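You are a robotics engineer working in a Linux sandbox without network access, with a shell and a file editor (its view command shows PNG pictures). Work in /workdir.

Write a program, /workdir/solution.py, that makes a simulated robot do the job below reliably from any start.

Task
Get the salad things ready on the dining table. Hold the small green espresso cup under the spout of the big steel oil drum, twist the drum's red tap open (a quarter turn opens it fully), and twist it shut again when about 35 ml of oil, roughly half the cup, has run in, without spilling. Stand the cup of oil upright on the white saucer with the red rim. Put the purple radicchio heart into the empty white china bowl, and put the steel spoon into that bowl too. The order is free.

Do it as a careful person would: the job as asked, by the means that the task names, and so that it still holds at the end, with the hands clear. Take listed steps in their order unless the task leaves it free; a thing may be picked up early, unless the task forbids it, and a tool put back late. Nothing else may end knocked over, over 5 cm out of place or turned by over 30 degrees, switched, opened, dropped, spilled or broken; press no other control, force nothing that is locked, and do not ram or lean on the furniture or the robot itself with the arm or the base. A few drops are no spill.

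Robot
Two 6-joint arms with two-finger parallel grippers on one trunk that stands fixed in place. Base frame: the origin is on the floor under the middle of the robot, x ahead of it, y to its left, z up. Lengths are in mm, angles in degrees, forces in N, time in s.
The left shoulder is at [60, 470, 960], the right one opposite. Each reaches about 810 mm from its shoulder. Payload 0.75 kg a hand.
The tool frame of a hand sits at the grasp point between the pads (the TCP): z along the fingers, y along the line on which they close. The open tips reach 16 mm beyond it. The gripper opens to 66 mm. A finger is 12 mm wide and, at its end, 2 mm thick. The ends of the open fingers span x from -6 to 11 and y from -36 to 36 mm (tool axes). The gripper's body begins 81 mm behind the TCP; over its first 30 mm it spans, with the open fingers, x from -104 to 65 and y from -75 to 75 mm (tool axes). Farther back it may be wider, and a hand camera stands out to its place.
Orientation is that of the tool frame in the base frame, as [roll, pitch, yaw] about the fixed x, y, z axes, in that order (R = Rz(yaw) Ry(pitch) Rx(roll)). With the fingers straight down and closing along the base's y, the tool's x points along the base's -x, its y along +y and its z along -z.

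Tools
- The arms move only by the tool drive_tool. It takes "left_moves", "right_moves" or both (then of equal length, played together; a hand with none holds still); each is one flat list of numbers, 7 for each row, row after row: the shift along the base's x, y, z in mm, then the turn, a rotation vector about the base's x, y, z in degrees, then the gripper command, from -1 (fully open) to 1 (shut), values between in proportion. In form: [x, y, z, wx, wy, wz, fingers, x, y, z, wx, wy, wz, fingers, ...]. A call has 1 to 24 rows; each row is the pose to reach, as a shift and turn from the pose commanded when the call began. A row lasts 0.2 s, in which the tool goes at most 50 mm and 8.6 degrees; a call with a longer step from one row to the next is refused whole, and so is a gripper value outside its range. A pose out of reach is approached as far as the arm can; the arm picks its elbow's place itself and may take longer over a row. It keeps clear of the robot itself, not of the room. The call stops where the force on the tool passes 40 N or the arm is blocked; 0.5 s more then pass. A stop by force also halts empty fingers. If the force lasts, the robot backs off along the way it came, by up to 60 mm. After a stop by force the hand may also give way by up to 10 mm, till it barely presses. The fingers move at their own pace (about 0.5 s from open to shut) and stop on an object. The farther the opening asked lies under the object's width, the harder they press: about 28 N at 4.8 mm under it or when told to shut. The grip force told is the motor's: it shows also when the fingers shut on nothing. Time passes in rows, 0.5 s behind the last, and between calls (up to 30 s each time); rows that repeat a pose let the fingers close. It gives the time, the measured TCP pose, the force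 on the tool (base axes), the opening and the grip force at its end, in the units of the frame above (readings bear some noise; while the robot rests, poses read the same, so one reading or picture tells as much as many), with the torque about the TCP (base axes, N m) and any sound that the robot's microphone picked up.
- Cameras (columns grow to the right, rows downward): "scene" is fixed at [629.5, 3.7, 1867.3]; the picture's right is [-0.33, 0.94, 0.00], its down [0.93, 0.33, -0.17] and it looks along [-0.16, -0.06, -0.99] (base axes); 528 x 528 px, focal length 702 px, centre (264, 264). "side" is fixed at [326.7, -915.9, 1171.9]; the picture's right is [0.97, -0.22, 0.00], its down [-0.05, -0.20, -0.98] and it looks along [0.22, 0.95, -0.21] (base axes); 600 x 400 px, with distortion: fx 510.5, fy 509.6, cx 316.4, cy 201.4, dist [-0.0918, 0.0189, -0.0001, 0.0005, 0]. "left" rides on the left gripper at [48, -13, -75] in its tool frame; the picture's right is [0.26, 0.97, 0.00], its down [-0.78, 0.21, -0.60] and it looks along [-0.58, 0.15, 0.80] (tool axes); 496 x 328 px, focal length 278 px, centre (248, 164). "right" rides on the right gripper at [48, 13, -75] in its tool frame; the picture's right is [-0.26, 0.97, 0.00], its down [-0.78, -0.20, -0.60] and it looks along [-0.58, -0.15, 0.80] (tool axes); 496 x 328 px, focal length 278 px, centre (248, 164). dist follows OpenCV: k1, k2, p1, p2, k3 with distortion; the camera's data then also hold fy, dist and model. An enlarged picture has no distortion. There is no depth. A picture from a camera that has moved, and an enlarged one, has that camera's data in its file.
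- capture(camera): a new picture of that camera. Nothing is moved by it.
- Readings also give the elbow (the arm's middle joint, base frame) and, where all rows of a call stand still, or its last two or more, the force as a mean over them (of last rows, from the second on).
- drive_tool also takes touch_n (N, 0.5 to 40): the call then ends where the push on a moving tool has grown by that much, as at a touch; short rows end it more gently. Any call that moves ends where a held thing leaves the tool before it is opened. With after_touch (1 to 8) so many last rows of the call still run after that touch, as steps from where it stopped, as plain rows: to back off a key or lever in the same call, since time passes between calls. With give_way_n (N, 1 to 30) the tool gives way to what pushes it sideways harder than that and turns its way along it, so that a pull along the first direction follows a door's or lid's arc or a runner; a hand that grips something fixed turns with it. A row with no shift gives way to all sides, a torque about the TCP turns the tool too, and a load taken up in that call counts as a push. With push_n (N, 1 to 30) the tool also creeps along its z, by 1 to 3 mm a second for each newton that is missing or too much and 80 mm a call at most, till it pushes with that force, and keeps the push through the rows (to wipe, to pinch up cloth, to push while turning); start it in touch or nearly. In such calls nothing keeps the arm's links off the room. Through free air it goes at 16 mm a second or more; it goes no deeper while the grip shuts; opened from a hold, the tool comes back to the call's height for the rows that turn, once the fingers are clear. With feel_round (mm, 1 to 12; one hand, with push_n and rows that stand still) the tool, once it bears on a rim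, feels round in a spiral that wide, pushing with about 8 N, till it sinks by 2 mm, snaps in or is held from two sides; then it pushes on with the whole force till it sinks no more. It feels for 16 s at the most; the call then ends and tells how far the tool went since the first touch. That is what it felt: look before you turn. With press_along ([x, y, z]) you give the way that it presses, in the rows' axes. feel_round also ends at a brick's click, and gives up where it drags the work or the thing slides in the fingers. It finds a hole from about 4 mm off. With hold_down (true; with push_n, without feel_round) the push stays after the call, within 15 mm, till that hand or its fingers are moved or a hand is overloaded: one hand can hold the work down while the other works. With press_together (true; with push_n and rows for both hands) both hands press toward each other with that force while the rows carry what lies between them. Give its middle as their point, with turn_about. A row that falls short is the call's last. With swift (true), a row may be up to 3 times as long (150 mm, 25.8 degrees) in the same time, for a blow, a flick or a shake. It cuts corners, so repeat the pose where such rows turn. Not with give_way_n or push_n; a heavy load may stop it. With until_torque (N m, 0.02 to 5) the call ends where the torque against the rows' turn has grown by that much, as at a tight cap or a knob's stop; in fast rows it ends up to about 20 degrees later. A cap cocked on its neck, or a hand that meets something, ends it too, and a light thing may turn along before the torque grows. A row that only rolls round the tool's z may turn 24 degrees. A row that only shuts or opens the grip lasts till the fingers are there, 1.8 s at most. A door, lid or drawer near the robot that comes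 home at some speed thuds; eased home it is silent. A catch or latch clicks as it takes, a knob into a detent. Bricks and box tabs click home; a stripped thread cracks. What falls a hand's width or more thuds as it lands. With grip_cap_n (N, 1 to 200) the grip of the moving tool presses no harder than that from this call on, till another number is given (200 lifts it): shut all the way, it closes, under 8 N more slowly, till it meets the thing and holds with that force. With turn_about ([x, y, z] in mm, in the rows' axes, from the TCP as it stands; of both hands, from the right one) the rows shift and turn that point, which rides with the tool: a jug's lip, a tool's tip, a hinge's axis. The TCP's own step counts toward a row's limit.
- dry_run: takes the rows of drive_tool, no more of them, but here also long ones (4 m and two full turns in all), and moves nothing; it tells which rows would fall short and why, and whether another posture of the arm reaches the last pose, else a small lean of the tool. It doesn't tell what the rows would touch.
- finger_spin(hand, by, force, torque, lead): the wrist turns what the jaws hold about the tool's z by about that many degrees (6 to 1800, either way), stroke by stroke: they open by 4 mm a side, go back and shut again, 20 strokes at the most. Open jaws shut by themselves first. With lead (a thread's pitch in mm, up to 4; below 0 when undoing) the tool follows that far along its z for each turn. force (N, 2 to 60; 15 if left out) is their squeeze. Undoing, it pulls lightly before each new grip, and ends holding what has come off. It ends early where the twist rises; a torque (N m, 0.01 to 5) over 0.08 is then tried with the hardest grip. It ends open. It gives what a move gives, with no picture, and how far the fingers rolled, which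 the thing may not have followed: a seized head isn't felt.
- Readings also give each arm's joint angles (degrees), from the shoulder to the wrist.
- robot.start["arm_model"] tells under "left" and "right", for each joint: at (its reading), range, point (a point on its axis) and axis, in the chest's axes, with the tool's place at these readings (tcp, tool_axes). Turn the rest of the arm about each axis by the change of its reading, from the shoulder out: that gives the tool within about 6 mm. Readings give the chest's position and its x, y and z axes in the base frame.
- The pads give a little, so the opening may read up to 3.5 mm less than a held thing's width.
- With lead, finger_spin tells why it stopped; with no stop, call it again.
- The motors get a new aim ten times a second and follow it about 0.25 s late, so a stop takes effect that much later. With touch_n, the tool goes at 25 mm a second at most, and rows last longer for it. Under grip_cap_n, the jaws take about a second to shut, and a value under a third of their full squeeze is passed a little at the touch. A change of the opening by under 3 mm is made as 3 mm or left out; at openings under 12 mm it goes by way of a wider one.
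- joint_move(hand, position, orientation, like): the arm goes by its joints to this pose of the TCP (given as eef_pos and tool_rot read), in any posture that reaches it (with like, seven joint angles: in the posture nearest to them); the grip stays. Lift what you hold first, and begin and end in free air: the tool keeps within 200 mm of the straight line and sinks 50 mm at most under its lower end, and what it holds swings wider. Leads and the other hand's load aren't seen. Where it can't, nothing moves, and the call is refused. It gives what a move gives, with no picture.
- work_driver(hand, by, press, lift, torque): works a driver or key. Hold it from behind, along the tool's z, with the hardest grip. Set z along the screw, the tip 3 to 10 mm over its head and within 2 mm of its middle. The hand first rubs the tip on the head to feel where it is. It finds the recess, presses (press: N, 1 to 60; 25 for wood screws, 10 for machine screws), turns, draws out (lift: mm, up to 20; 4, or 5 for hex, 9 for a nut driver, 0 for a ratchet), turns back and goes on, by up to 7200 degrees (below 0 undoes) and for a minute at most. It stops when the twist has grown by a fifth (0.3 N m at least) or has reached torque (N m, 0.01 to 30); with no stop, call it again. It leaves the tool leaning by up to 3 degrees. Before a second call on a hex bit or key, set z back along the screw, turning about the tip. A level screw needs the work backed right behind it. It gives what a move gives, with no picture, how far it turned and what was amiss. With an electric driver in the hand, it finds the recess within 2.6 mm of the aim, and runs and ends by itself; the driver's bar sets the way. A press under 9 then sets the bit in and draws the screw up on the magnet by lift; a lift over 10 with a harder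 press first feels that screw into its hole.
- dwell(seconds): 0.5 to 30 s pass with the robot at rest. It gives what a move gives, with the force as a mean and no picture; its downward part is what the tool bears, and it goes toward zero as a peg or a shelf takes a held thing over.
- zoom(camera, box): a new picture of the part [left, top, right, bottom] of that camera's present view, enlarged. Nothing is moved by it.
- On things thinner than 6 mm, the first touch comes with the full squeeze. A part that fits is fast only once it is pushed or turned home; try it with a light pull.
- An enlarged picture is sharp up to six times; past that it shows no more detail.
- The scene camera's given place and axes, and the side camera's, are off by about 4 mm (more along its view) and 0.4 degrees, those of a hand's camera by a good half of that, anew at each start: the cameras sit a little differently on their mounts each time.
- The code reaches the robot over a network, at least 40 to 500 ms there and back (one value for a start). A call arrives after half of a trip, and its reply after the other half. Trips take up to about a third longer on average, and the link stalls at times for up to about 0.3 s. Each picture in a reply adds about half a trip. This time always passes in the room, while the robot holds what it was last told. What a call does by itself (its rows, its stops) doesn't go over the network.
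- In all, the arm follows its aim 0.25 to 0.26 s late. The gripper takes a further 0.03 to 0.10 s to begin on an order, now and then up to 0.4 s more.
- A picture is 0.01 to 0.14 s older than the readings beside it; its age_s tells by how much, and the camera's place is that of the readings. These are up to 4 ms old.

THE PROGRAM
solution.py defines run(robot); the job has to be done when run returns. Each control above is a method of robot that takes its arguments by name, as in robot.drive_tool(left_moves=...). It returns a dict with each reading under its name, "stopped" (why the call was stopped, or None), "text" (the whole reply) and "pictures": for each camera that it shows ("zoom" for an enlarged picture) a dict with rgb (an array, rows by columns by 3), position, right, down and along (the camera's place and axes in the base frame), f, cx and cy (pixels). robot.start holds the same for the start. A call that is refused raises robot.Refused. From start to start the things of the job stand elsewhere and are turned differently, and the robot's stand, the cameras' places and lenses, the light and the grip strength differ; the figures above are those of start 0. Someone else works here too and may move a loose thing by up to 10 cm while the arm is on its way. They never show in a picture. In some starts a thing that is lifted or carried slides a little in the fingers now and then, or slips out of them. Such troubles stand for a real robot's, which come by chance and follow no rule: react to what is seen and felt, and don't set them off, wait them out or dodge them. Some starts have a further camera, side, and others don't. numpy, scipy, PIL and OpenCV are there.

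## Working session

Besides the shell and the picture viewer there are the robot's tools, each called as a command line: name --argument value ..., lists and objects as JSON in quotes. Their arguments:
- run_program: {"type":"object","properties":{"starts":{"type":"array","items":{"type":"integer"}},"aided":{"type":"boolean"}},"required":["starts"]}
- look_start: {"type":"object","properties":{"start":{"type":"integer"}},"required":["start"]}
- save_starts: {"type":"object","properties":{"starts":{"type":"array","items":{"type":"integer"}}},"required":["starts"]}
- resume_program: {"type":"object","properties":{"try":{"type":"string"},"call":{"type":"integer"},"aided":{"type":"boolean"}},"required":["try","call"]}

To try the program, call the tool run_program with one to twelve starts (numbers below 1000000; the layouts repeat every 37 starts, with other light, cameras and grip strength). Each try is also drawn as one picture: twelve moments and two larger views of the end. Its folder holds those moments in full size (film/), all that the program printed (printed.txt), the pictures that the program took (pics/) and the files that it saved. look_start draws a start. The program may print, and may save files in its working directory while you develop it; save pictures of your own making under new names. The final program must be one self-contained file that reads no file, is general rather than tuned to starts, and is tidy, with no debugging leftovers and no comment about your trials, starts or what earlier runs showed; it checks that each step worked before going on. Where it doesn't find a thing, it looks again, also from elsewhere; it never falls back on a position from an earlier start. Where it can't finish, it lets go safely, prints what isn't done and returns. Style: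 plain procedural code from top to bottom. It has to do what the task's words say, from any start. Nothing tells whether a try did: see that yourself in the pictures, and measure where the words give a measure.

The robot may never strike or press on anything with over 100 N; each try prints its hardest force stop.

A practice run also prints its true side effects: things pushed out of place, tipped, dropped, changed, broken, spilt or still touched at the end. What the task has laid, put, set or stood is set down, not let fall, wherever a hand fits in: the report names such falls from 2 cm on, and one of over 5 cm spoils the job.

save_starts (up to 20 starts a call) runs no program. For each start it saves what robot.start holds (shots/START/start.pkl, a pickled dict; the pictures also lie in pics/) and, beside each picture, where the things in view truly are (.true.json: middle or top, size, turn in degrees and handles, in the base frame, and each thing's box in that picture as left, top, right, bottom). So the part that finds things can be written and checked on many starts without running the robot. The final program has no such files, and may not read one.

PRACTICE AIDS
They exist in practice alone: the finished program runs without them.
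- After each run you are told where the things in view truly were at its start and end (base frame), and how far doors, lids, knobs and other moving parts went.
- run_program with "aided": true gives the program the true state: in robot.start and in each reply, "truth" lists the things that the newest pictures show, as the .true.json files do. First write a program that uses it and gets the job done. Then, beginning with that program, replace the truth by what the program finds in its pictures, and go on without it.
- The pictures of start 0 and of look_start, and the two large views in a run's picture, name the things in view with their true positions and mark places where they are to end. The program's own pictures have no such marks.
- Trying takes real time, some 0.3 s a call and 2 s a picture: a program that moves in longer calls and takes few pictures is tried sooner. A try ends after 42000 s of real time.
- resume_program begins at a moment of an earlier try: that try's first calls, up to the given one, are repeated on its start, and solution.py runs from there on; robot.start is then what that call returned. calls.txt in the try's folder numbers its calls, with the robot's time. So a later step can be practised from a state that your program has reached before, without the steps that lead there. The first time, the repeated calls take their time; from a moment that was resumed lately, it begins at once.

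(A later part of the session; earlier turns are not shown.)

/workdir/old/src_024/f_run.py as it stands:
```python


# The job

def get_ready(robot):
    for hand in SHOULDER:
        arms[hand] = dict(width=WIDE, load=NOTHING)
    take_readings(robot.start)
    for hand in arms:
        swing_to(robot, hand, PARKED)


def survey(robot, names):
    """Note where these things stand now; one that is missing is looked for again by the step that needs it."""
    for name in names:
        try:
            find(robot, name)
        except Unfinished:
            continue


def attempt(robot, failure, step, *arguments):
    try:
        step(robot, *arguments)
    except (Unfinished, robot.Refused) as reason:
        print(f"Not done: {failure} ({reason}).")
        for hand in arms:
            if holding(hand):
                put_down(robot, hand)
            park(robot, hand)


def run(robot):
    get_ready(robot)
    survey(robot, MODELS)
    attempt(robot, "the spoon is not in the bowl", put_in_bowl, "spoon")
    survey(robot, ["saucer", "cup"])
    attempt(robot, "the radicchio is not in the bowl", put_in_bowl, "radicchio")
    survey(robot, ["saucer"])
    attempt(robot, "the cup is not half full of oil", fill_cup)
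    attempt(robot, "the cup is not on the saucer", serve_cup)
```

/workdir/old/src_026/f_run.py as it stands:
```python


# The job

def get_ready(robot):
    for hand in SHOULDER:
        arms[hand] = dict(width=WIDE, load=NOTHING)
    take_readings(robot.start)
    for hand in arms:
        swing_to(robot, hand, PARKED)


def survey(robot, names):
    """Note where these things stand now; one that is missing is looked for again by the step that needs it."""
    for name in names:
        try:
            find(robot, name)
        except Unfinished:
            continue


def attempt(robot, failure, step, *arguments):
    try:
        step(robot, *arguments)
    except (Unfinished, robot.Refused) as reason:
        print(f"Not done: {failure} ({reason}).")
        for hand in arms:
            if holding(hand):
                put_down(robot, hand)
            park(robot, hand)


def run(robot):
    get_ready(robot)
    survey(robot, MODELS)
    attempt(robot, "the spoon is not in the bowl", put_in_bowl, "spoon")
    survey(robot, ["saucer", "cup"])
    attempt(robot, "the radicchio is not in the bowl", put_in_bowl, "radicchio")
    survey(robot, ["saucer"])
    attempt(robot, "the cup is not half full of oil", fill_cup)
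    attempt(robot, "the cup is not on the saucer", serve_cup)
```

```bash
cd /workdir && cat src/e_oil.py src/f_run.py
```

```text
# The cup

CUP_DIP, TURNING_DIP = 30.0, 60.0
SKEWS = np.arange(-46.0, 47.0, 2.0)
UNDER_SPOUT = np.array([4.0, -8.0, -88.0])
SLIDE = 40.0


def cup_grasp(centre, skew=0.0, dip=CUP_DIP):
    """The left hand on a cup, pointing away from its shoulder or skewed from that."""
    heading = heading_of(centre - SHOULDER["left"]) + skew
    return centre + 14 * UP - 2 * level(heading), tool_axes(heading, dip)


def skew_costs(centre, skip=(), dip=CUP_DIP):
    tcp, axes = cup_grasp(centre, SKEWS, dip)
    crowd = sum(crowding(spread(hand_points(WIDE), tcp - back * axes[..., 2], axes), skip) for back in (0, 50))
    return crowd + strain("left", tcp, axes) + 0.05 * SKEWS ** 2


def take_cup(robot, tcp, axes):
    goal = close_in(robot, "left", "cup", tcp, axes, [(-8, 60), (-3, 28)])
    return goal and move(robot, "left", *goal, step=8.0, free=False) and grip(robot, "left", "cup", tcp, axes)


def turn_cup(robot, centre, skews):
    """Take the cup from above, where its handle is less in the way, and turn it on the spot."""
    if take_cup(robot, *cup_grasp(centre, skews[0], TURNING_DIP)) and lift_cup(robot, 10.0):
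        move(robot, "left", *as_read("left", *cup_grasp(centre + 10 * UP, skews[-1], TURNING_DIP)), step=10.0)
    put_down(robot, "left")


def pick_cup(robot):
    """Take the cup from the side, with its handle ahead of the fingers or between them."""
    find(robot, "lever")
    for turns_left in (2, 1, 0):
        find(robot, "cup")
        cup = things["cup"]
        off = np.abs(wrap(cup[3] - heading_of(cup[:3] - SHOULDER["left"]) - SKEWS))
        plain, steep = (skew_costs(cup[:3], ["cup"], dip) for dip in (CUP_DIP, TURNING_DIP))
        costs = plain + 3 * np.maximum(np.minimum(off - 42, 154 - off), 0) ** 2
        if costs.min() < max(plain.min() + 500, steep.min()) or not turns_left:
            break
        turn_cup(robot, cup[:3], SKEWS[steep <= steep.min() + 70])
    clear_of_spout = length(cup[:2] - things["lever"][:2]) > 36
    return take_cup(robot, *cup_grasp(cup[:3], SKEWS[costs.argmin()])) and (clear_of_spout or slide_cup(robot, -SLIDE))


def upright_at(q, tcp, cup_axis):
    """Joint angles near q, with its twist of the forearm, that hold the cup upright at a point."""
    def misses(change):
        at, axes = arm_pose("left", q + change * [1, 1, 0, 1, 0, 1, 1])
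        return np.r_[at - tcp, 100 * (axes @ cup_axis)[:2], 0.15 * change]

    return q + least_squares(misses, np.zeros(7), max_nfev=8).x * [1, 1, 0, 1, 0, 1, 1]


def move_cup(robot, centre, skew=0.0):
    """Carry the cup to a place, in a line that bulges out round the tap as far as it must."""
    arm = arms["left"]
    grasp = cup_grasp(centre, skew)
    tcp, axes = as_read("left", *grasp)
    change = arm_joints("left", *grasp) - arm["joints"]
    t = eased(int(max(length(tcp - arm["tcp"]) / 8, np.abs(change).max() / 4)) + 2)
    guesses = arm["joints"] + t * change
    points = np.vstack([hand_points(arm["gap"]), arm["load"]])
    lines = [arm["tcp"] + t * (tcp - arm["tcp"]) + np.sin(np.pi * t) * bulge * level(things["lever"][3])
             for bulge in (0, 30, 60, 90)]
    crowd = [crowding(spread(points, tcps - arm["bias"][0], arm_pose("left", guesses)[1]), room=8.0).max() for tcps in lines]
    tcps = lines[np.argmin(np.add(crowd, [0, 20, 30, 40]))]
    return follow(robot, "left", [upright_at(q, at, axes[2]) for q, at in zip(guesses, tcps)]) and holding("left")


def lift_cup(robot, by):
    return move(robot, "left", pose("left")[0] + by * UP, step=8.0) and holding("left")


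def slide_cup(robot, by):
    return abs(swivel(robot, "left", arms["left"]["joints"], by * eased(9)[:, 0]) - by) < 7 and holding("left")


def hover_cup(robot):
    """Feel for the table and hold the cup just off it, wherever it has slid in the fingers."""
    tcp, axes = pose("left")
    touched = touch_down(robot, "left", 24.0)
    height = pose("left")[0][2] + 3.5
    move(robot, "left", np.r_[tcp[:2], height], axes, step=6.0, free=False)
    trim_height(robot, "left", height)
    return touched and holding("left")


def cup_is_off(robot, point, by):
    """Whether the scene camera, unless drum and hands block its view, shows the cup far from a point of the tap's frame."""
    under = placed(UNDER_SPOUT + 3 * UP, things["lever"])
    picture = look(robot, "scene", under, 75.0)
    if sample(picture["seen"], project(picture, under + CUP_MOUTH)).mean() < 0.5:
        return False
    cup, quality = find_on_table(picture, "cup", under, 20.0, 1.0)
    return quality < 0.3 or length((local(cup[:3], things["lever"]) - point)[:2]) > by


def stand_beside_spout(robot):
    """Standing the cup there sets it upright; it is located, unless the hand hides it, and gripped at the right height."""
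    under = placed(UNDER_SPOUT, things["lever"])
    beside = under - 58 * level(heading_of(under - SHOULDER["left"]))
    if not (lift_cup(robot, 30.0) and move_cup(robot, beside + 30 * UP) and touch_down(robot, "left", 54.0)
            and holding("left")):
        return False
    set_fingers(robot, "left", WIDE)
    arms["left"]["load"] = NOTHING
    tcp, height = pose("left")[0], as_read("left", *cup_grasp(beside))[0][2]
    if abs(tcp[2] - height) > 5:
        move(robot, "left", np.r_[tcp[:2], height], step=6.0)
    cup = from_above(robot, "cup", beside, 0.38)
    things["cup"] = upright(beside) if cup is None else cup
    return grip(robot, "left", "cup", *cup_grasp(things["cup"][:3]))


def hold_under_spout(robot):
    """The spout is barely higher than the cup, so the cup is slid in from the front, just off the table."""
    out = placed(UNDER_SPOUT, things["lever"]) - SHOULDER["left"]
    front = SHOULDER["left"] + turn(-np.degrees(SLIDE / length(out[:2])) * UP) @ out
    height = pose("left")[0][2]
    if not (lift_cup(robot, 10.0) and move_cup(robot, front + 8 * UP) and hover_cup(robot)
            and abs(pose("left")[0][2] - height - 3) < 8):
        return False
    if slide_cup(robot, SLIDE) and not cup_is_off(robot, UNDER_SPOUT, 9.0):
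        return True
    slide_cup(robot, -SLIDE)
    return False


# The tap

OIL_ML, MOST_AT_ONCE, USUAL_FLOW = 35.0, 15.0, 8.5
FORK, FORK_OPEN = 26.0, 38.0
OPEN_ANGLE = 36.0
FEEL, PRESS = 15.0, 19.0
WATCH = np.array([135.0, 95.0, 122.0])
CUP_INSIDE = np.array([[-22.0, 13.5], [-10.4, 22.0], [7.0, 23.9], [25.0, 24.9]])

oil = dict(ml=0.0, seconds=0.0)


def fork_pose(lever, slant, offset=(0.0, 0.0, 0.0)):
    """The right hand, camera on top, with its fingertips astride the lever or at an offset in the lever's frame."""
    skew, dip = slant
    axes = tool_axes(lever[3] + 180 + skew, dip, 180.0)
    tips = np.stack([36 - 0.22 * skew, -0.15 * skew, 0 * skew - 3], -1) + offset
    return placed(tips, lever) - 16 * axes[..., 2], axes


def fork_slant():
    """Skew and dip keep the right hand off the left one and its wrist bent; as much of them as the reach allows."""
    lever = things["lever"]
    least = np.clip(wrap(heading_of(lever[:3] - SHOULDER["right"]) - lever[3] + 180) + 7, 0, 17)

    def cost(skew, dip):
        return strain("right", *fork_pose(lever, (skew, dip), (-10, 0, 8))) - 10 * skew - 8 * dip

    return best_of(cost, [(least, 18), (15, 30)])[0]


def watch_pose(lever, slant):
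    """The right hand with its camera looking past the lever at the cup's far wall."""
    axes = tool_axes(lever[3] + 200 + slant[0] / 3, min(slant[1], 25.0), 180.0)
    return placed(WATCH, lever) - axes @ [48, 13, -75], axes


def unturned(lever):
    """A sighting of the lever with its known yaw, anchored where the fingers meet it."""
    yaw = things["lever"][3]
    return upright(placed([33, 0, 0], lever) - 33 * level(yaw), yaw)


def feel_lever(robot, slant):
    """The lever's place as the right arm reads it: seen from two places, and its top felt with the fingertips."""
    seen = things["lever"]
    for offset, reach in (((20, 25, 45), 35.0), ((0, 0, 34), 15.0)):
        move(robot, "right", *fork_pose(unturned(seen), slant, offset), step=12.0, width=54.0)
        picture = look(robot, "right")
        seen, quality = find_near(picture, MODELS["lever"], unturned(seen), reach)
        if quality < 0.55:
            return None
    move(robot, "right", *fork_pose(unturned(seen), slant, (0, 0, 34)), step=12.0)
    touched = set_fingers(robot, "right", 6.0, grip_cap_n=30.0) < 9 and touch_down(robot, "right", 42.0)
    tcp, axes = pose("right")
    guess = upright([*seen[:2], (tcp + axes @ [-6.5, 0, 16])[2] - 6], seen[3])
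    lever = unturned(fit(picture, MODELS["lever"], seen, guess, [10, 10, 0.1, 10, 1, 1])[0])
    move(robot, "right", tcp + 14 * UP, step=8.0, free=False)
    move(robot, "right", *fork_pose(lever, slant, (36, 6, 28)), step=12.0, width=FORK_OPEN)
    return lever if touched else None


def straddle(robot, lever, slant, out=0.0, aside=0.0):
    """Come in along the lever, a finger on either side of it, to an offset in its frame; false if the hand is off."""
    for offset in ((36, aside + 6, 0), (out, aside, 0)):
        tcp, axes = fork_pose(lever, slant, offset)
        move(robot, "right", tcp, axes, step=10.0, width=FORK_OPEN)
        trim_height(robot, "right", tcp[2])
        if np.any(np.abs((pose("right")[0] - tcp) @ axes_of(lever)) > [7.0, 7.0, 4.5]):
            return False
    return True


def press_shut(robot, q, stop, extra):
    """Push the lever against its stop, which is expected at a sideways offset from q; gives the offset reached."""
    return swivel(robot, "right", q, [stop - 3, stop + extra / 2] + [stop + extra] * 2, FORK)


def withdraw(robot, lever, slant):
    swivel(robot, "right", arms["right"]["joints"], [-4.0] * 3, FORK_OPEN)
    move(robot, "right", *fork_pose(lever, slant, (36, 6, 0)), step=10.0)
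    move(robot, "right", *watch_pose(lever, slant), step=15.0, width=WIDE)


def twist_tap(robot, lever, slant, rows):
    """Feel the stop, then swing the lever open, hold it for so many rows and swing it shut, all in one call."""
    if not straddle(robot, lever, slant):
        return False
    q = arms["right"]["joints"]
    stop = press_shut(robot, q, 4.0, FEEL)
    if not -8.0 < stop < FEEL - 2:
        return False
    tcp, axes = pose("right")
    arm = local(tcp + 16 * axes[:, 2], lever)[0] + 0.22 * slant[0]
    stroke = arm * np.tan(np.radians(OPEN_ANGLE)) + FORK - 8
    if swivel(robot, "right", q, stop + np.r_[-4, -0.6 * stroke, [-stroke] * (rows + 1), -0.5 * stroke, 2, PRESS, PRESS]) < stop:
        press_shut(robot, q, stop, PRESS + 6)
    return True


def lever_angle(robot, lever):
    """How far the lever stands open, as seen from above or else from the right hand; any creep of the drum is noted."""
    seen = from_above(robot, "lever", things["lever"])
    if seen is None:
        seen, quality = find_near(look(robot, "right"), MODELS["lever"], lever, 25.0)
        return wrap(seen[3] - lever[3]) if quality > 0.8 else OPEN_ANGLE / 2
    lever[:2] += seen[:2] - things["lever"][:2]
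    things["lever"][:2] = seen[:2]
    return wrap(seen[3] - things["lever"][3])


def make_sure_shut(robot, lever, slant):
    """Push harder at the lever's end while it looks open; what hard pushes leave of its angle is the camera's error."""
    for extra, tolerance in ((4, 2.0), (8, 3.5), (14, 5.0), (20, 8.0), (26, 8.0)):
        withdraw(robot, lever, slant)
        angle = lever_angle(robot, lever)
        if angle < tolerance:
            return
        aside = 44 * np.sin(np.radians(angle))
        straddle(robot, lever, slant, 8 - angle / 3, aside)
        press_shut(robot, arms["right"]["joints"], aside + 4, PRESS + extra)
    raise Unfinished("the tap could not be shut")


def oil_in(picture, cup):
    """Millilitres in the cup, from the line, level or slanted, at which its far wall turns from white to olive."""
    heights, around = np.arange(-20.0, 22.0, 0.25), np.arange(-70.0, 71.0, 2.0)
    eye = local(picture["position"], cup)
    z = heights[:, None, None] + np.outer(np.arange(-8, 9), np.sin(np.radians(around)))
    wall = np.interp(z, *CUP_INSIDE.T)[..., None] * level(heading_of(-eye) + around) + z[..., None] * UP
    at_rim = wall + (eye - wall) * (25.3 - wall[..., 2:]) / (eye[2] - wall[..., 2:])
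    visible = length(at_rim[..., :2]) < 23
    visible = visible[6:] & visible[:-6]
    blue = np.log(sample(cv2.GaussianBlur(picture["rgb"][..., 2], (0, 0), 1.0), project(picture, placed(wall, cup))) + 10)
    score = (np.sum(np.tanh(2.5 * (blue[6:] - blue[:-6])).clip(-0.2) * visible, 2) / np.maximum(visible.sum(2), 30)).max(1)
    if score.max() < 0.5:
        return 0.0
    return float(np.pi * np.sum(np.interp(heights[:score.argmax() + 3], *CUP_INSIDE.T) ** 2) * 0.25 / 1000 + 3.5)


def measure_oil(robot, lever):
    """Read the level with the right hand's camera, from another place if the cup is unclear or the level has sunk."""
    cup = upright(placed(UNDER_SPOUT + 8 * UP, lever))
    for _ in range(4):
        picture = look(robot, "right", cup[:3] + 20 * UP, 50.0, look(robot, "right"))
        seen = find_near(picture, CUP_RIM, cup, 35.0)[0]
        seen, quality = fit(picture, CUP_RIM, seen, upright(seen[:3]), [10, 10, 10, 0.1, 6, 6], 0.3)
        ml = oil_in(picture, seen)
        if quality > 0.45 and ml > oil["ml"] - 3:
            return ml
        move(robot, "right", pose("right")[0] + 12 * level(lever[3] + 90) + 8 * UP, step=12.0)
    raise Unfinished("the oil's level could not be seen")


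def draw_oil(robot, slant):
    """Let the oil in by brisk turns of the tap, each timed by what the earlier ones brought."""
    lever, flow = None, USUAL_FLOW
    for _ in range(10):
        if oil["ml"] > OIL_ML - 2.5 or oil["seconds"] > 9.0 or not holding("left") or cup_is_off(robot, 0.0, 18.0):
            return
        if lever is None:
            lever = feel_lever(robot, slant)
            continue
        if oil["seconds"]:
            flow = max(oil["ml"] / oil["seconds"], USUAL_FLOW / 2)
        rows = int(np.clip(round(min(OIL_ML - oil["ml"], MOST_AT_ONCE) / flow / 0.2) - 1, 1, 16))
        twisted = twist_tap(robot, lever, slant, rows)
        make_sure_shut(robot, lever, slant)
        if twisted:
            oil["seconds"] += 0.2 * (rows + 1)
            oil["ml"] = measure_oil(robot, lever)
        else:
            lever = None


def work_tap(robot):
    """With the cup under the spout, bring the right hand to the tap, draw the oil, and take hand and cup away again."""
    slant = fork_slant()
    ready = arm_joints("right", *fork_pose(things["lever"], slant, (40, 40, 60)))
    try:
        if travel(robot, "right", np.r_[PARKED[:4], ready[4:]]) and travel(robot, "right", ready):
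            draw_oil(robot, slant)
    finally:
        back_away(robot, "right", 90.0)
        park(robot, "right")
        if holding("left"):
            hover_cup(robot)
            slide_cup(robot, -SLIDE)


def bring_under_spout(robot):
    for _ in range(3):
        if holding("left") and stand_beside_spout(robot) and hold_under_spout(robot):
            return True
    return False


def fill_cup(robot):
    for _ in range(5):
        if pick_cup(robot) and bring_under_spout(robot):
            work_tap(robot)
        if oil["ml"] > OIL_ML - 5:
            return
        put_down(robot, "left")
    raise Unfinished(f"about {oil['ml']:.0f} ml ran in")


def set_on_saucer(robot):
    """Carry the cup over the saucer, centre it there by what the scene camera shows of both, and set it down."""
    if not lift_cup(robot, 28.0):
        return
    for _ in range(5):
        over = things["saucer"][:3] + 45 * UP
        skew = SKEWS[skew_costs(over - 24 * UP).argmin()]
        if not move_cup(robot, over, skew):
            return
        find(robot, "saucer")
        cup = from_above(robot, "cup", over)
        cup = over if cup is None else cup[:3]
        if length(things["saucer"][:2] - cup[:2]) < 5:
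            return
        arms["left"]["bias"][0][:2] = (pose("left")[0] - cup_grasp(cup, skew)[0])[:2]
    raise Unfinished("the cup could not be centred over the saucer")


def stands_on_saucer(robot):
    find(robot, "saucer")
    return (seen_from_above(robot, "cup", things["saucer"][:3] + 21 * UP)
            and length(things["cup"][:2] - things["saucer"][:2]) < 14)


def serve_cup(robot):
    for _ in range(4):
        find(robot, "saucer")
        if holding("left") or pick_cup(robot):
            set_on_saucer(robot)
        put_down(robot, "left")
        if stands_on_saucer(robot):
            return
    raise Unfinished("it could not be held")


# The job

def get_ready(robot):
    for hand in SHOULDER:
        arms[hand] = dict(width=WIDE, load=NOTHING, sag=USUAL_SAG, bias=(np.zeros(3), np.eye(3)))
    take_readings(robot.start)
    for hand, arm in arms.items():
        arm["aim"] = arm["joints"] - arm["sag"]
        swing_to(robot, hand, PARKED)
        park(robot, hand)


def survey(robot, names):
    """Note where these things stand now; one that is missing is looked for again by the step that needs it."""
    for name in names:
        try:
            find(robot, name)
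        except Unfinished:
            continue


def attempt(robot, failure, step, *arguments):
    try:
        step(robot, *arguments)
    except (Unfinished, robot.Refused) as reason:
        print(f"Not done: {failure} ({reason}).")
        for hand in arms:
            if len(arms[hand]["load"]):
                put_down(robot, hand)
            park(robot, hand)


def run(robot):
    get_ready(robot)
    survey(robot, MODELS)
    attempt(robot, "the spoon is not in the bowl", put_in_bowl, "spoon")
    survey(robot, ["saucer", "cup"])
    attempt(robot, "the radicchio is not in the bowl", put_in_bowl, "radicchio")
    survey(robot, ["saucer"])
    attempt(robot, "the cup is not half full of oil", fill_cup)
    attempt(robot, "the cup is not on the saucer", serve_cup)
```

```bash
cd /workdir && cat wrap.py mk.sh brief.sh && ls runs/039_start58 runs/039_start58/pics | head -120
```

```text
# ---- development wrapper ----
import traceback, time as _time
from PIL import Image
np.set_printoptions(precision=1,suppress=True,linewidth=220)
NAMES={'cup':'espresso cup','saucer':'saucer','radicchio':'radicchio heart','bowl':'china bowl','spoon':'spoon','lever':'oil tap'}
D={'n':0,'t':0,'T':{},'k':0}
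def true_pose(n):
    t=D['T'].get(NAMES[n])
    if t is None: return None
    c=np.array(t['centre'],float); yaw=t.get('yaw',0)
    if n=='cup': c=c-11*level(yaw)
    if n=='saucer': c[2]=803
    if n=='bowl': c[2]=864
    if n=='radicchio': yaw+=90
    if n=='lever': c=np.array([*t['pivot'][:2],904.]); yaw=225+t['now']
    return np.r_[c,wrap(yaw),t.get('tilt',0),0]
def say(*a):
    with open('log.txt','a') as f: print(f"[{D['n']} {D['t']:.0f}s]",*a,file=f)
class Proxy:
    def __init__(s,r): s.r=r; s.start=D['start']=r.start; s.Refused=r.Refused; s.note(r.start)
    def note(s,rep):
        D['t']=rep.get('clock',D['t'])
        if 'left_force' in rep: D['rep']=rep
        for t in rep.get('truth') or []: D['T'][t['name']]=t
    def __getattr__(s,k):
        def f(**kw):
            D['n']+=1
            try: rep=getattr(s.r,k)(**kw)
            except s.Refused as e: say('REFUSED',k,str(e)[:300]); raise
            s.note(rep)
            if rep.get('stopped'): say('STOPPED',k,rep['stopped'])
            if 'out of reach' in rep.get('text',''): say('SHORT',[l for l in rep['text'].split('\n') if 'out of reach' in l])
            if k in ('drive_tool','dry_run','joint_move'):
                with open('text.txt','a') as f: f.write(f"[{D['n']}] {rep.get('text')}\n")
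            for key in rep:
                if 'sound' in key and rep[key]: say('SOUND',rep[key])
            return rep
        return f
def overlay(tag,p,model,x,size=260):
    rad=size_of(model)+20
    v=facing(p,x[:3],rad,2*rad/size); im=np.clip(v['rgb'],0,255).astype(np.uint8); im[~v['seen']]=im[~v['seen']]//2+np.uint8([0,0,70])
    for a in project(v,placed(contour(v,model,x)[0],x)): cv2.circle(im,(int(a.real),int(a.imag)),1,(0,255,255),-1)
    D['k']+=1; Image.fromarray(cv2.resize(im,(size,size))).save(f"o{D['n']:03d}_{D['k']:02d}_{tag}.png")
def hook(name,after):
    f=globals()[name]
    def g(*a,**k):
        r=f(*a,**k); after(r,*a,**k); return r
    globals()[name]=g
def diff(x,n):
    t=true_pose(n)
    return '' if t is None else f'true {t[:5]} err {x[:3]-t[:3]}'
def _near(r,p,m,*a,**k):
    n=([n for n in MODELS if MODELS[n]['shade']==m['shade'].split()[-1] and n!='saucer']+['cup'])[0]; say('near',n,r[0],f'q{r[1]:.2f}',diff(r[0],n)); overlay(n,p,m,r[0])
hook('find_near',_near)
def _table(r,p,n,c,reach,grain):
    if reach<400 or r[1]<.5: say('top',n,r[0][:4],f'q{r[1]:.2f}',diff(r[0],n))
    if reach<400 and r[1]<.8: overlay('top'+n,p,MODELS[n],r[0])
hook('find_on_table',_table)
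def hdr(axes): return Rotation.from_matrix(axes).as_euler('ZYZ',degrees=True)-[0,90,0]
def _follow(r,robot,hand,path,*a,**k):
    t,R=arm_pose(hand,path[-1]); A=arms[hand]
    say(' ',hand[0],len(path),'at',A['tcp'],hdr(A['axes']).round(),'err',A['tcp']-t,f"rot {length(turn_of(A['axes']@R.T)):.1f} gap {A['gap']:.1f}",'q',A['joints'].round()[[0,1,3,4,5,6]],'F',np.round(D['rep'][hand+'_force']),'sag',A['sag'][[1,3]],'' if r else 'STOP')
hook('follow',_follow)
hook('grip',lambda r,robot,hand,n,*a: say('grip',n,r,arms[hand]['gap'],'bias',arms[hand].get('bias',[0])[0]))
hook('touch_down',lambda r,*a: say('touch',r))
hook('lies_in_bowl',lambda r,robot,n: say('in bowl',n,r,things.get(n),D['T'].get(NAMES[n])))
hook('stands_on_saucer',lambda r,robot: say('on saucer',r,things.get('cup'),D['T'].get(NAMES['cup'])))
hook('straddle',lambda r,*a: say('straddle',r))
hook('rear_up',lambda r,*a: say('REAR UP'))
hook('lever_angle',lambda r,*a: say('lever angle',round(r,1)))
hook('turn_cup',lambda r,*a: say('TURNED CUP'))
hook('fit',lambda r,p,m,x,g,doubt,*a: say('bowlfit',r[0],f'q{r[1]:.2f}') if list(doubt)==[5,5,0.1,10,5,5] else None)
hook('fork_slant',lambda r: say('slant',r))
def _oil(r,p,cup):
    e=local(p['position'],cup)-25*UP
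    say('OIL',round(r,1),cup,f'elev {np.degrees(np.arctan2(e[2],length(e[:2]))):.0f}',D['T'].get(NAMES['cup'])); overlay('oil',p,CUP_RIM,cup,400); keep('oil',p)
hook('oil_in',_oil)
hook('twist_tap',lambda r,robot,lv,sl,h: say('twist',h,r))
hook('feel_lever',lambda r,*a: say('felt',r,'scene',things['lever'],'true',true_pose('lever')))
hook('cup_is_off',lambda r,*a: say('cup is off',r,local(true_pose('cup')[:3],true_pose('lever')) if true_pose('cup') is not None else ''))
def _swivel(r,robot,hand,q,offs,*a):
    A=arms[hand]; say('  swivel',hand[0],np.array(offs),f'-> {r:.1f}','at',A['tcp'],f"gap {A['gap']:.1f}",'dq',(A['joints']-q).round(2).tolist(),'F',np.round(D['rep'][hand+'_force']),'tap',(D['T'].get('oil tap') or {}).get('now'),(D['T'].get('oil tap') or {}).get('pivot'))
hook('swivel',_swivel)
_run=run
def run(robot):
    try: (globals().get('trial') or _run)(Proxy(robot))
    except Exception: say(traceback.format_exc()); print('CRASH',traceback.format_exc()[-300:])
    say('end')
import pickle
def dump(tag):
    pickle.dump((arms,things,D['start'],oil),open(f"state_{D['n']:03d}_{tag}.pkl",'wb'))
def restore(robot,path):
    import glob
    f=glob.glob('/workdir/runs/'+path+'*.pkl')[0]
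    a,t,s,o=pickle.load(open(f,'rb')); oil.update(o); arms.update(a); things.update(t); robot.start=D['start']=s; D['n']=int(f.split('state_')[1][:3])
for _n in ('survey','put_in_bowl','pick_cup','stand_beside_spout','hold_under_spout','work_tap','fill_cup','feel_lever','measure_oil'):
    if _n in globals(): hook(_n,lambda r,*a,_n=_n,**k: dump(_n))
def keep(tag,p):
    pickle.dump((p,dict(D['T']),dict(things),{h:dict(arms[h]) for h in arms}),open(f"k{D['n']:03d}_{tag}.pkl",'wb'))
#!/bin/sh
# mk.sh [trial.py]  -> solution.py with the development wrapper
cat src/*.py wrap.py $1 > solution.py && python -c "import solution"
#!/bin/sh
# brief.sh RUN  -> key lines of each start's log
for d in runs/$1_start*; do echo "== $d"; grep -vE "STOPPED" $d/log.txt | grep -E "OIL|grip|STOP|SHORT|REFUSED|in bowl .* False|on saucer False|straddle False|twist .* False|felt None|REAR UP|TURNED|near spoon|Traceback" | sed -E "s/\{'name.*//; s/OIL ([0-9.]+) .*elev/OIL \1 elev/; s/near spoon .* q/near spoon q/; s/true \[[^]]*\] //" | cut -c1-110 | tr '\n' ';' | sed 's/;/; /g'; echo; done
runs/039_start58:
calls.txt
film
film.png
k213_oil.pkl
k225_oil.pkl
k237_oil.pkl
log.txt
o018_01_spoon.png
o048_02_spoon.png
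o060_03_spoon.png
o072_04_spoon.png
o084_05_spoon.png
o096_06_spoon.png
o108_07_spoon.png
o120_08_spoon.png
o133_09_radicchio.png
o135_10_radicchio.png
o158_11_cup.png
o160_12_cup.png
o189_13_lever.png
o191_14_lever.png
o213_15_cup.png
o213_16_oil.png
o225_17_cup.png
o225_18_oil.png
o237_19_cup.png
o237_20_oil.png
o255_21_topcup.png
pics
printed.txt
solution.py
state_014_survey.pkl
state_128_survey.pkl
state_151_put_in_bowl.pkl
state_152_survey.pkl
state_162_pick_cup.pkl
state_173_stand_beside_spout.pkl
state_182_hold_under_spout.pkl
state_198_feel_lever.pkl
state_213_measure_oil.pkl
state_225_measure_oil.pkl
state_237_measure_oil.pkl
state_249_fill_cup.pkl
state_249_work_tap.pkl
text.txt

runs/039_start58/pics:
000_left.json
000_left.png
000_right.json
000_right.png
000_scene.json
000_scene.png
000_side.json
000_side.png
003_scene.json
003_scene.png
004_zoom.json
004_zoom.png
005_scene.json
005_scene.png
006_zoom.json
006_zoom.png
007_scene.json
007_scene.png
008_zoom.json
008_zoom.png
009_scene.json
009_scene.png
010_zoom.json
010_zoom.png
011_scene.json
011_scene.png
012_zoom.json
012_zoom.png
013_scene.json
013_scene.png
014_zoom.json
014_zoom.png
015_zoom.json
015_zoom.png
019_right.json
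019_right.png
036_zoom.json
036_zoom.png
048_zoom.json
048_zoom.png
049_zoom.json
049_zoom.png
050_scene.json
050_scene.png
051_zoom.json
051_zoom.png
058_right.json
058_right.png
067_zoom.json
067_zoom.png
074_right.json
074_right.png
083_zoom.json
083_zoom.png
090_right.json
090_right.png
098_zoom.json
098_zoom.png
104_right.json
104_right.png
113_zoom.json
113_zoom.png
119_right.json
119_right.png
128_zoom.json
128_zoom.png
134_right.json
134_right.png
142_zoom.json
142_zoom.png
148_right.json
148_right.png
```

```bash
cd /workdir && awk -F'[][ ]' '$2>=14 && $2<=50' runs/039_start58/log.txt | cut -c1-220; python -c "
from PIL import Image
ims=[Image.open('runs/039_start58/pics/%s.png'%n).convert('RGB').resize((450,450)) for n in ('036_zoom','048_zoom','049_zoom')]
o=Image.new('RGB',(1350,450))
for i,m in enumerate(ims): o.paste(m,(450*i,0))
o.save('/tmp/v.png')"
```

```text
[14 4s] top spoon [489.1 -72.5 799.  222. ] q0.84 true [ 491.  -75.  799. -138.    0.] err [-1.9  2.5 -0. ]
[15 4s] top spoon [489.1 -72.5 799.  222. ] q0.83 true [ 491.  -75.  799. -138.    0.] err [-1.9  2.5 -0. ]
[16 17s]   r 20 at [ 432.8 -125.3  956.1] [32. 89. -9.] err [ 1.1 -1.1 -0.5] rot 0.4 gap 66.0 q [43. 31. 65. -0. 83.  1.] F [-18. -17.  -6.] sag [1.4 0.7] 
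[17 18s]   r 5 at [ 433.  -122.1  913.8] [35. 88. -8.] err [1.  1.8 2.2] rot 0.5 gap 66.0 q [43. 33. 70. -0. 76.  1.] F [5. 3. 6.] sag [1.4 0.5] 
[18 18s] near spoon [492.2 -68.8 799.  220.    0.   -0. ] q0.89 true [ 491.  -75.  799. -138.    0.] err [ 1.2  6.2 -0. ]
[19 21s]   r 9 at [493.1 -68.3 840.5] [31. 87. -9.] err [-1.3 -1.5 -2.4] rot 0.7 gap 35.1 q [43. 57. 39. -0. 81.  3.] F [-26. -24.  -1.] sag [1.5 0.5] 
[20 23s]   r 6 at [494.5 -67.4 816.5] [36. 87. -4.] err [ 0.1 -0.6 -1.4] rot 0.2 gap 35.1 q [43. 58. 41. -0. 78.  3.] F [-15. -13.   1.] sag [1.5 0.5] 
[21 25s]   r 7 at [495.2 -67.  809.9] [40. 87.  0.] err [0.7 0.4 1.4] rot 0.4 gap 35.1 q [43. 59. 42. -0. 76.  3.] F [6. 6. 6.] sag [1.5 0.5] 
[22 27s]   r 6 at [495.3 -66.8 808.6] [37. 87. -4.] err [0.8 0.6 6.1] rot 0.5 gap 34.9 q [43. 59. 42. -0. 76.  3.] F [ 2.  3. 13.] sag [1.5 0.5] 
[23 28s]   r 2 at [495.1 -66.9 808.8] [37. 87. -4.] err [-0.2 -0.  -0.1] rot 0.1 gap 35.1 q [43. 59. 42. -0. 76.  3.] F [-20. -19.   4.] sag [1.5 0.5] 
[23 28s] touch True
[24 29s]   r 3 at [494.7 -65.6 808. ] [42. 87.  2.] err [-0.4  1.3 -0.8] rot 0.3 gap 16.1 q [43. 59. 42. -0. 76.  3.] F [24. 22.  5.] sag [1.5 0.5] 
[25 32s] grip spoon True 6.1 bias [2.1 3.9 0.2]
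[26 34s]   r 6 at [492.2 -68.5 863. ] [40. 87.  0.] err [-0.1 -0.8 -5.2] rot 0.4 gap 6.1 q [43. 56. 38. -0. 84.  3.] F [-2. -2. -9.] sag [1.5 0.5] 
[27 36s] STOPPED drive_tool stopped in row 3 (right hand): the force on the tool passed its limit at 40 N (the readings are from after the stop); the commanded pose is now the measured one
[27 36s]   r 16 at [496.7 -68.6 864.9] [43. 86.  3.] err [-194.6  126.4  -71.4] rot 39.1 gap 6.1 q [43. 56. 38.  0. 83.  2.] F [7. 6. 2.] sag [1.5 0.5] STOP
[28 38s]   r 8 at [503.8 -62.  993.8] [43. 73.  3.] err [-1.1 -1.6 -8.7] rot 1.0 gap 1.8 q [42. 44. 37.  0. 83.  2.] F [ -1.  -3. -10.] sag [1.5 0.5] 
[29 40s]   r 5 at [473.  -86.8 904.7] [45. 87.  4.] err [ 0.7  4.9 11.1] rot 1.6 gap 1.9 q [43. 45. 50.  0. 83.  2.] F [ 9.  9. 16.] sag [1.5 0.5] 
[29 40s] REAR UP
[30 44s]   r 16 at [ 689.5 -195.3  933.5] [ 33.  49. -18.] err [-1.8 -0.3 -2.8] rot 0.4 gap 1.6 q [ 21.  47.  50.  11.  44. -35.] F [-19.  -6.   1.] sag [1.3 0.8] 
[31 44s] top bowl [ 698.6 -217.6  864.1    2. ] q0.99 true [ 701. -219.  864.  132.    0.] err [-2.4  1.4  0.1]
[32 47s]   r 11 at [ 714.4 -179.5  871.2] [ 33.  50. -18.] err [-1.9 -0.9 -5.5] rot 0.9 gap 1.6 q [ 22.  60.  36.  10.  44. -34.] F [-35. -15.   1.] sag [1.3 0.8] 
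[33 49s]   r 7 at [ 713.1 -180.9  859.1] [ 32.  50. -18.] err [-1.3 -1.4 -4.1] rot 0.6 gap 1.5 q [ 22.  61.  37.  10.  43. -34.] F [6. 0. 6.] sag [1.3 0.8] 
[34 50s]   r 4 at [ 713.5 -180.3  855.2] [ 32.  50. -18.] err [-0.9 -0.8 -2. ] rot 0.6 gap 1.3 q [ 22.  61.  37.  10.  43. -34.] F [-16.  -7.   4.] sag [1.3 0.8] 
[35 52s]   r 5 at [ 713.1 -180.1  847.2] [ 33.  50. -18.] err [-1.3 -0.6 -4. ] rot 0.5 gap 0.0 q [ 22.  62.  38.  10.  42. -34.] F [-7. -2.  5.] sag [1.3 0.8] 
[35 52s] touch False
[37 56s]   r 8 at [ 687.9 -195.7  917.4] [ 33.  51. -18.] err [-0.7  0.1 -7.6] rot 0.8 gap 34.0 q [ 22.  49.  49.  10.  44. -34.] F [31. 13. -2.] sag [1.3 0.8] 
[38 62s]   r 24 at [ 367.9 -415.5 1066.6] [10. 54. -0.] err [-2.3 -0.2  6.7] rot 1.1 gap 34.0 q [ 10. -31. 125.  -0.  50.   0.] F [13.  4.  4.] sag [0.9 0.6] 
[40 63s] top bowl [ 696.5 -219.1  864.1   -0. ] q0.97 true [ 701. -220.  864.  134.    0.] err [-4.5  0.9  0.1]
[41 63s] bowlfit [ 759.2 -190.5  840.1  225.5    7.    -7. ] q0.04
[41 63s] in bowl spoon False None {'name': 'spoon', 'centre': [735.0, -91.0, 799.0], 'size': [189.0, 39.0, 18.0], 'yaw': 7.0, 'tilt': 17, 'foot_top_z': [785.0, 814.0], 'handles': [[709.0, -94.0, 799.0]]}
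[43 63s] top spoon [730.6 -90.6 799.    5.8] q0.89 true [735. -91. 799.   7.  17.] err [-4.4  0.4 -0. ]
[46 79s]   r 41 at [ 668.2 -183.4  951.1] [  36.   35. -135.] err [-0.9  0.2 -0.9] rot 0.1 gap 34.0 q [  22.   37.   72. -147.  -20.    5.] F [-11.  -4.   3.] sag [1.4 0.7] 
[47 81s]   r 5 at [ 684.7 -171.7  910. ] [  36.   36. -135.] err [-1.2 -0.1 -2. ] rot 0.3 gap 65.5 q [  22.   44.   66. -145.  -19.    3.] F [-21.  -8.   4.] sag [1.4 0.8] 
[48 81s] near spoon [694.6 -61.4 799.    3.3  -0.   -0. ] q0.47 true [735. -91. 799.   7.  17.] err [-40.4  29.6  -0. ]
[50 86s]   r 8 at [ 654.5 -191.6  986. ] [  37.   36. -135.] err [ 0.6  1.1 -1.1] rot 0.5 gap 32.9 q [  21.   32.   74. -149.  -24.    7.] F [23. 10. -3.] sag [1.4 0.8] 
```

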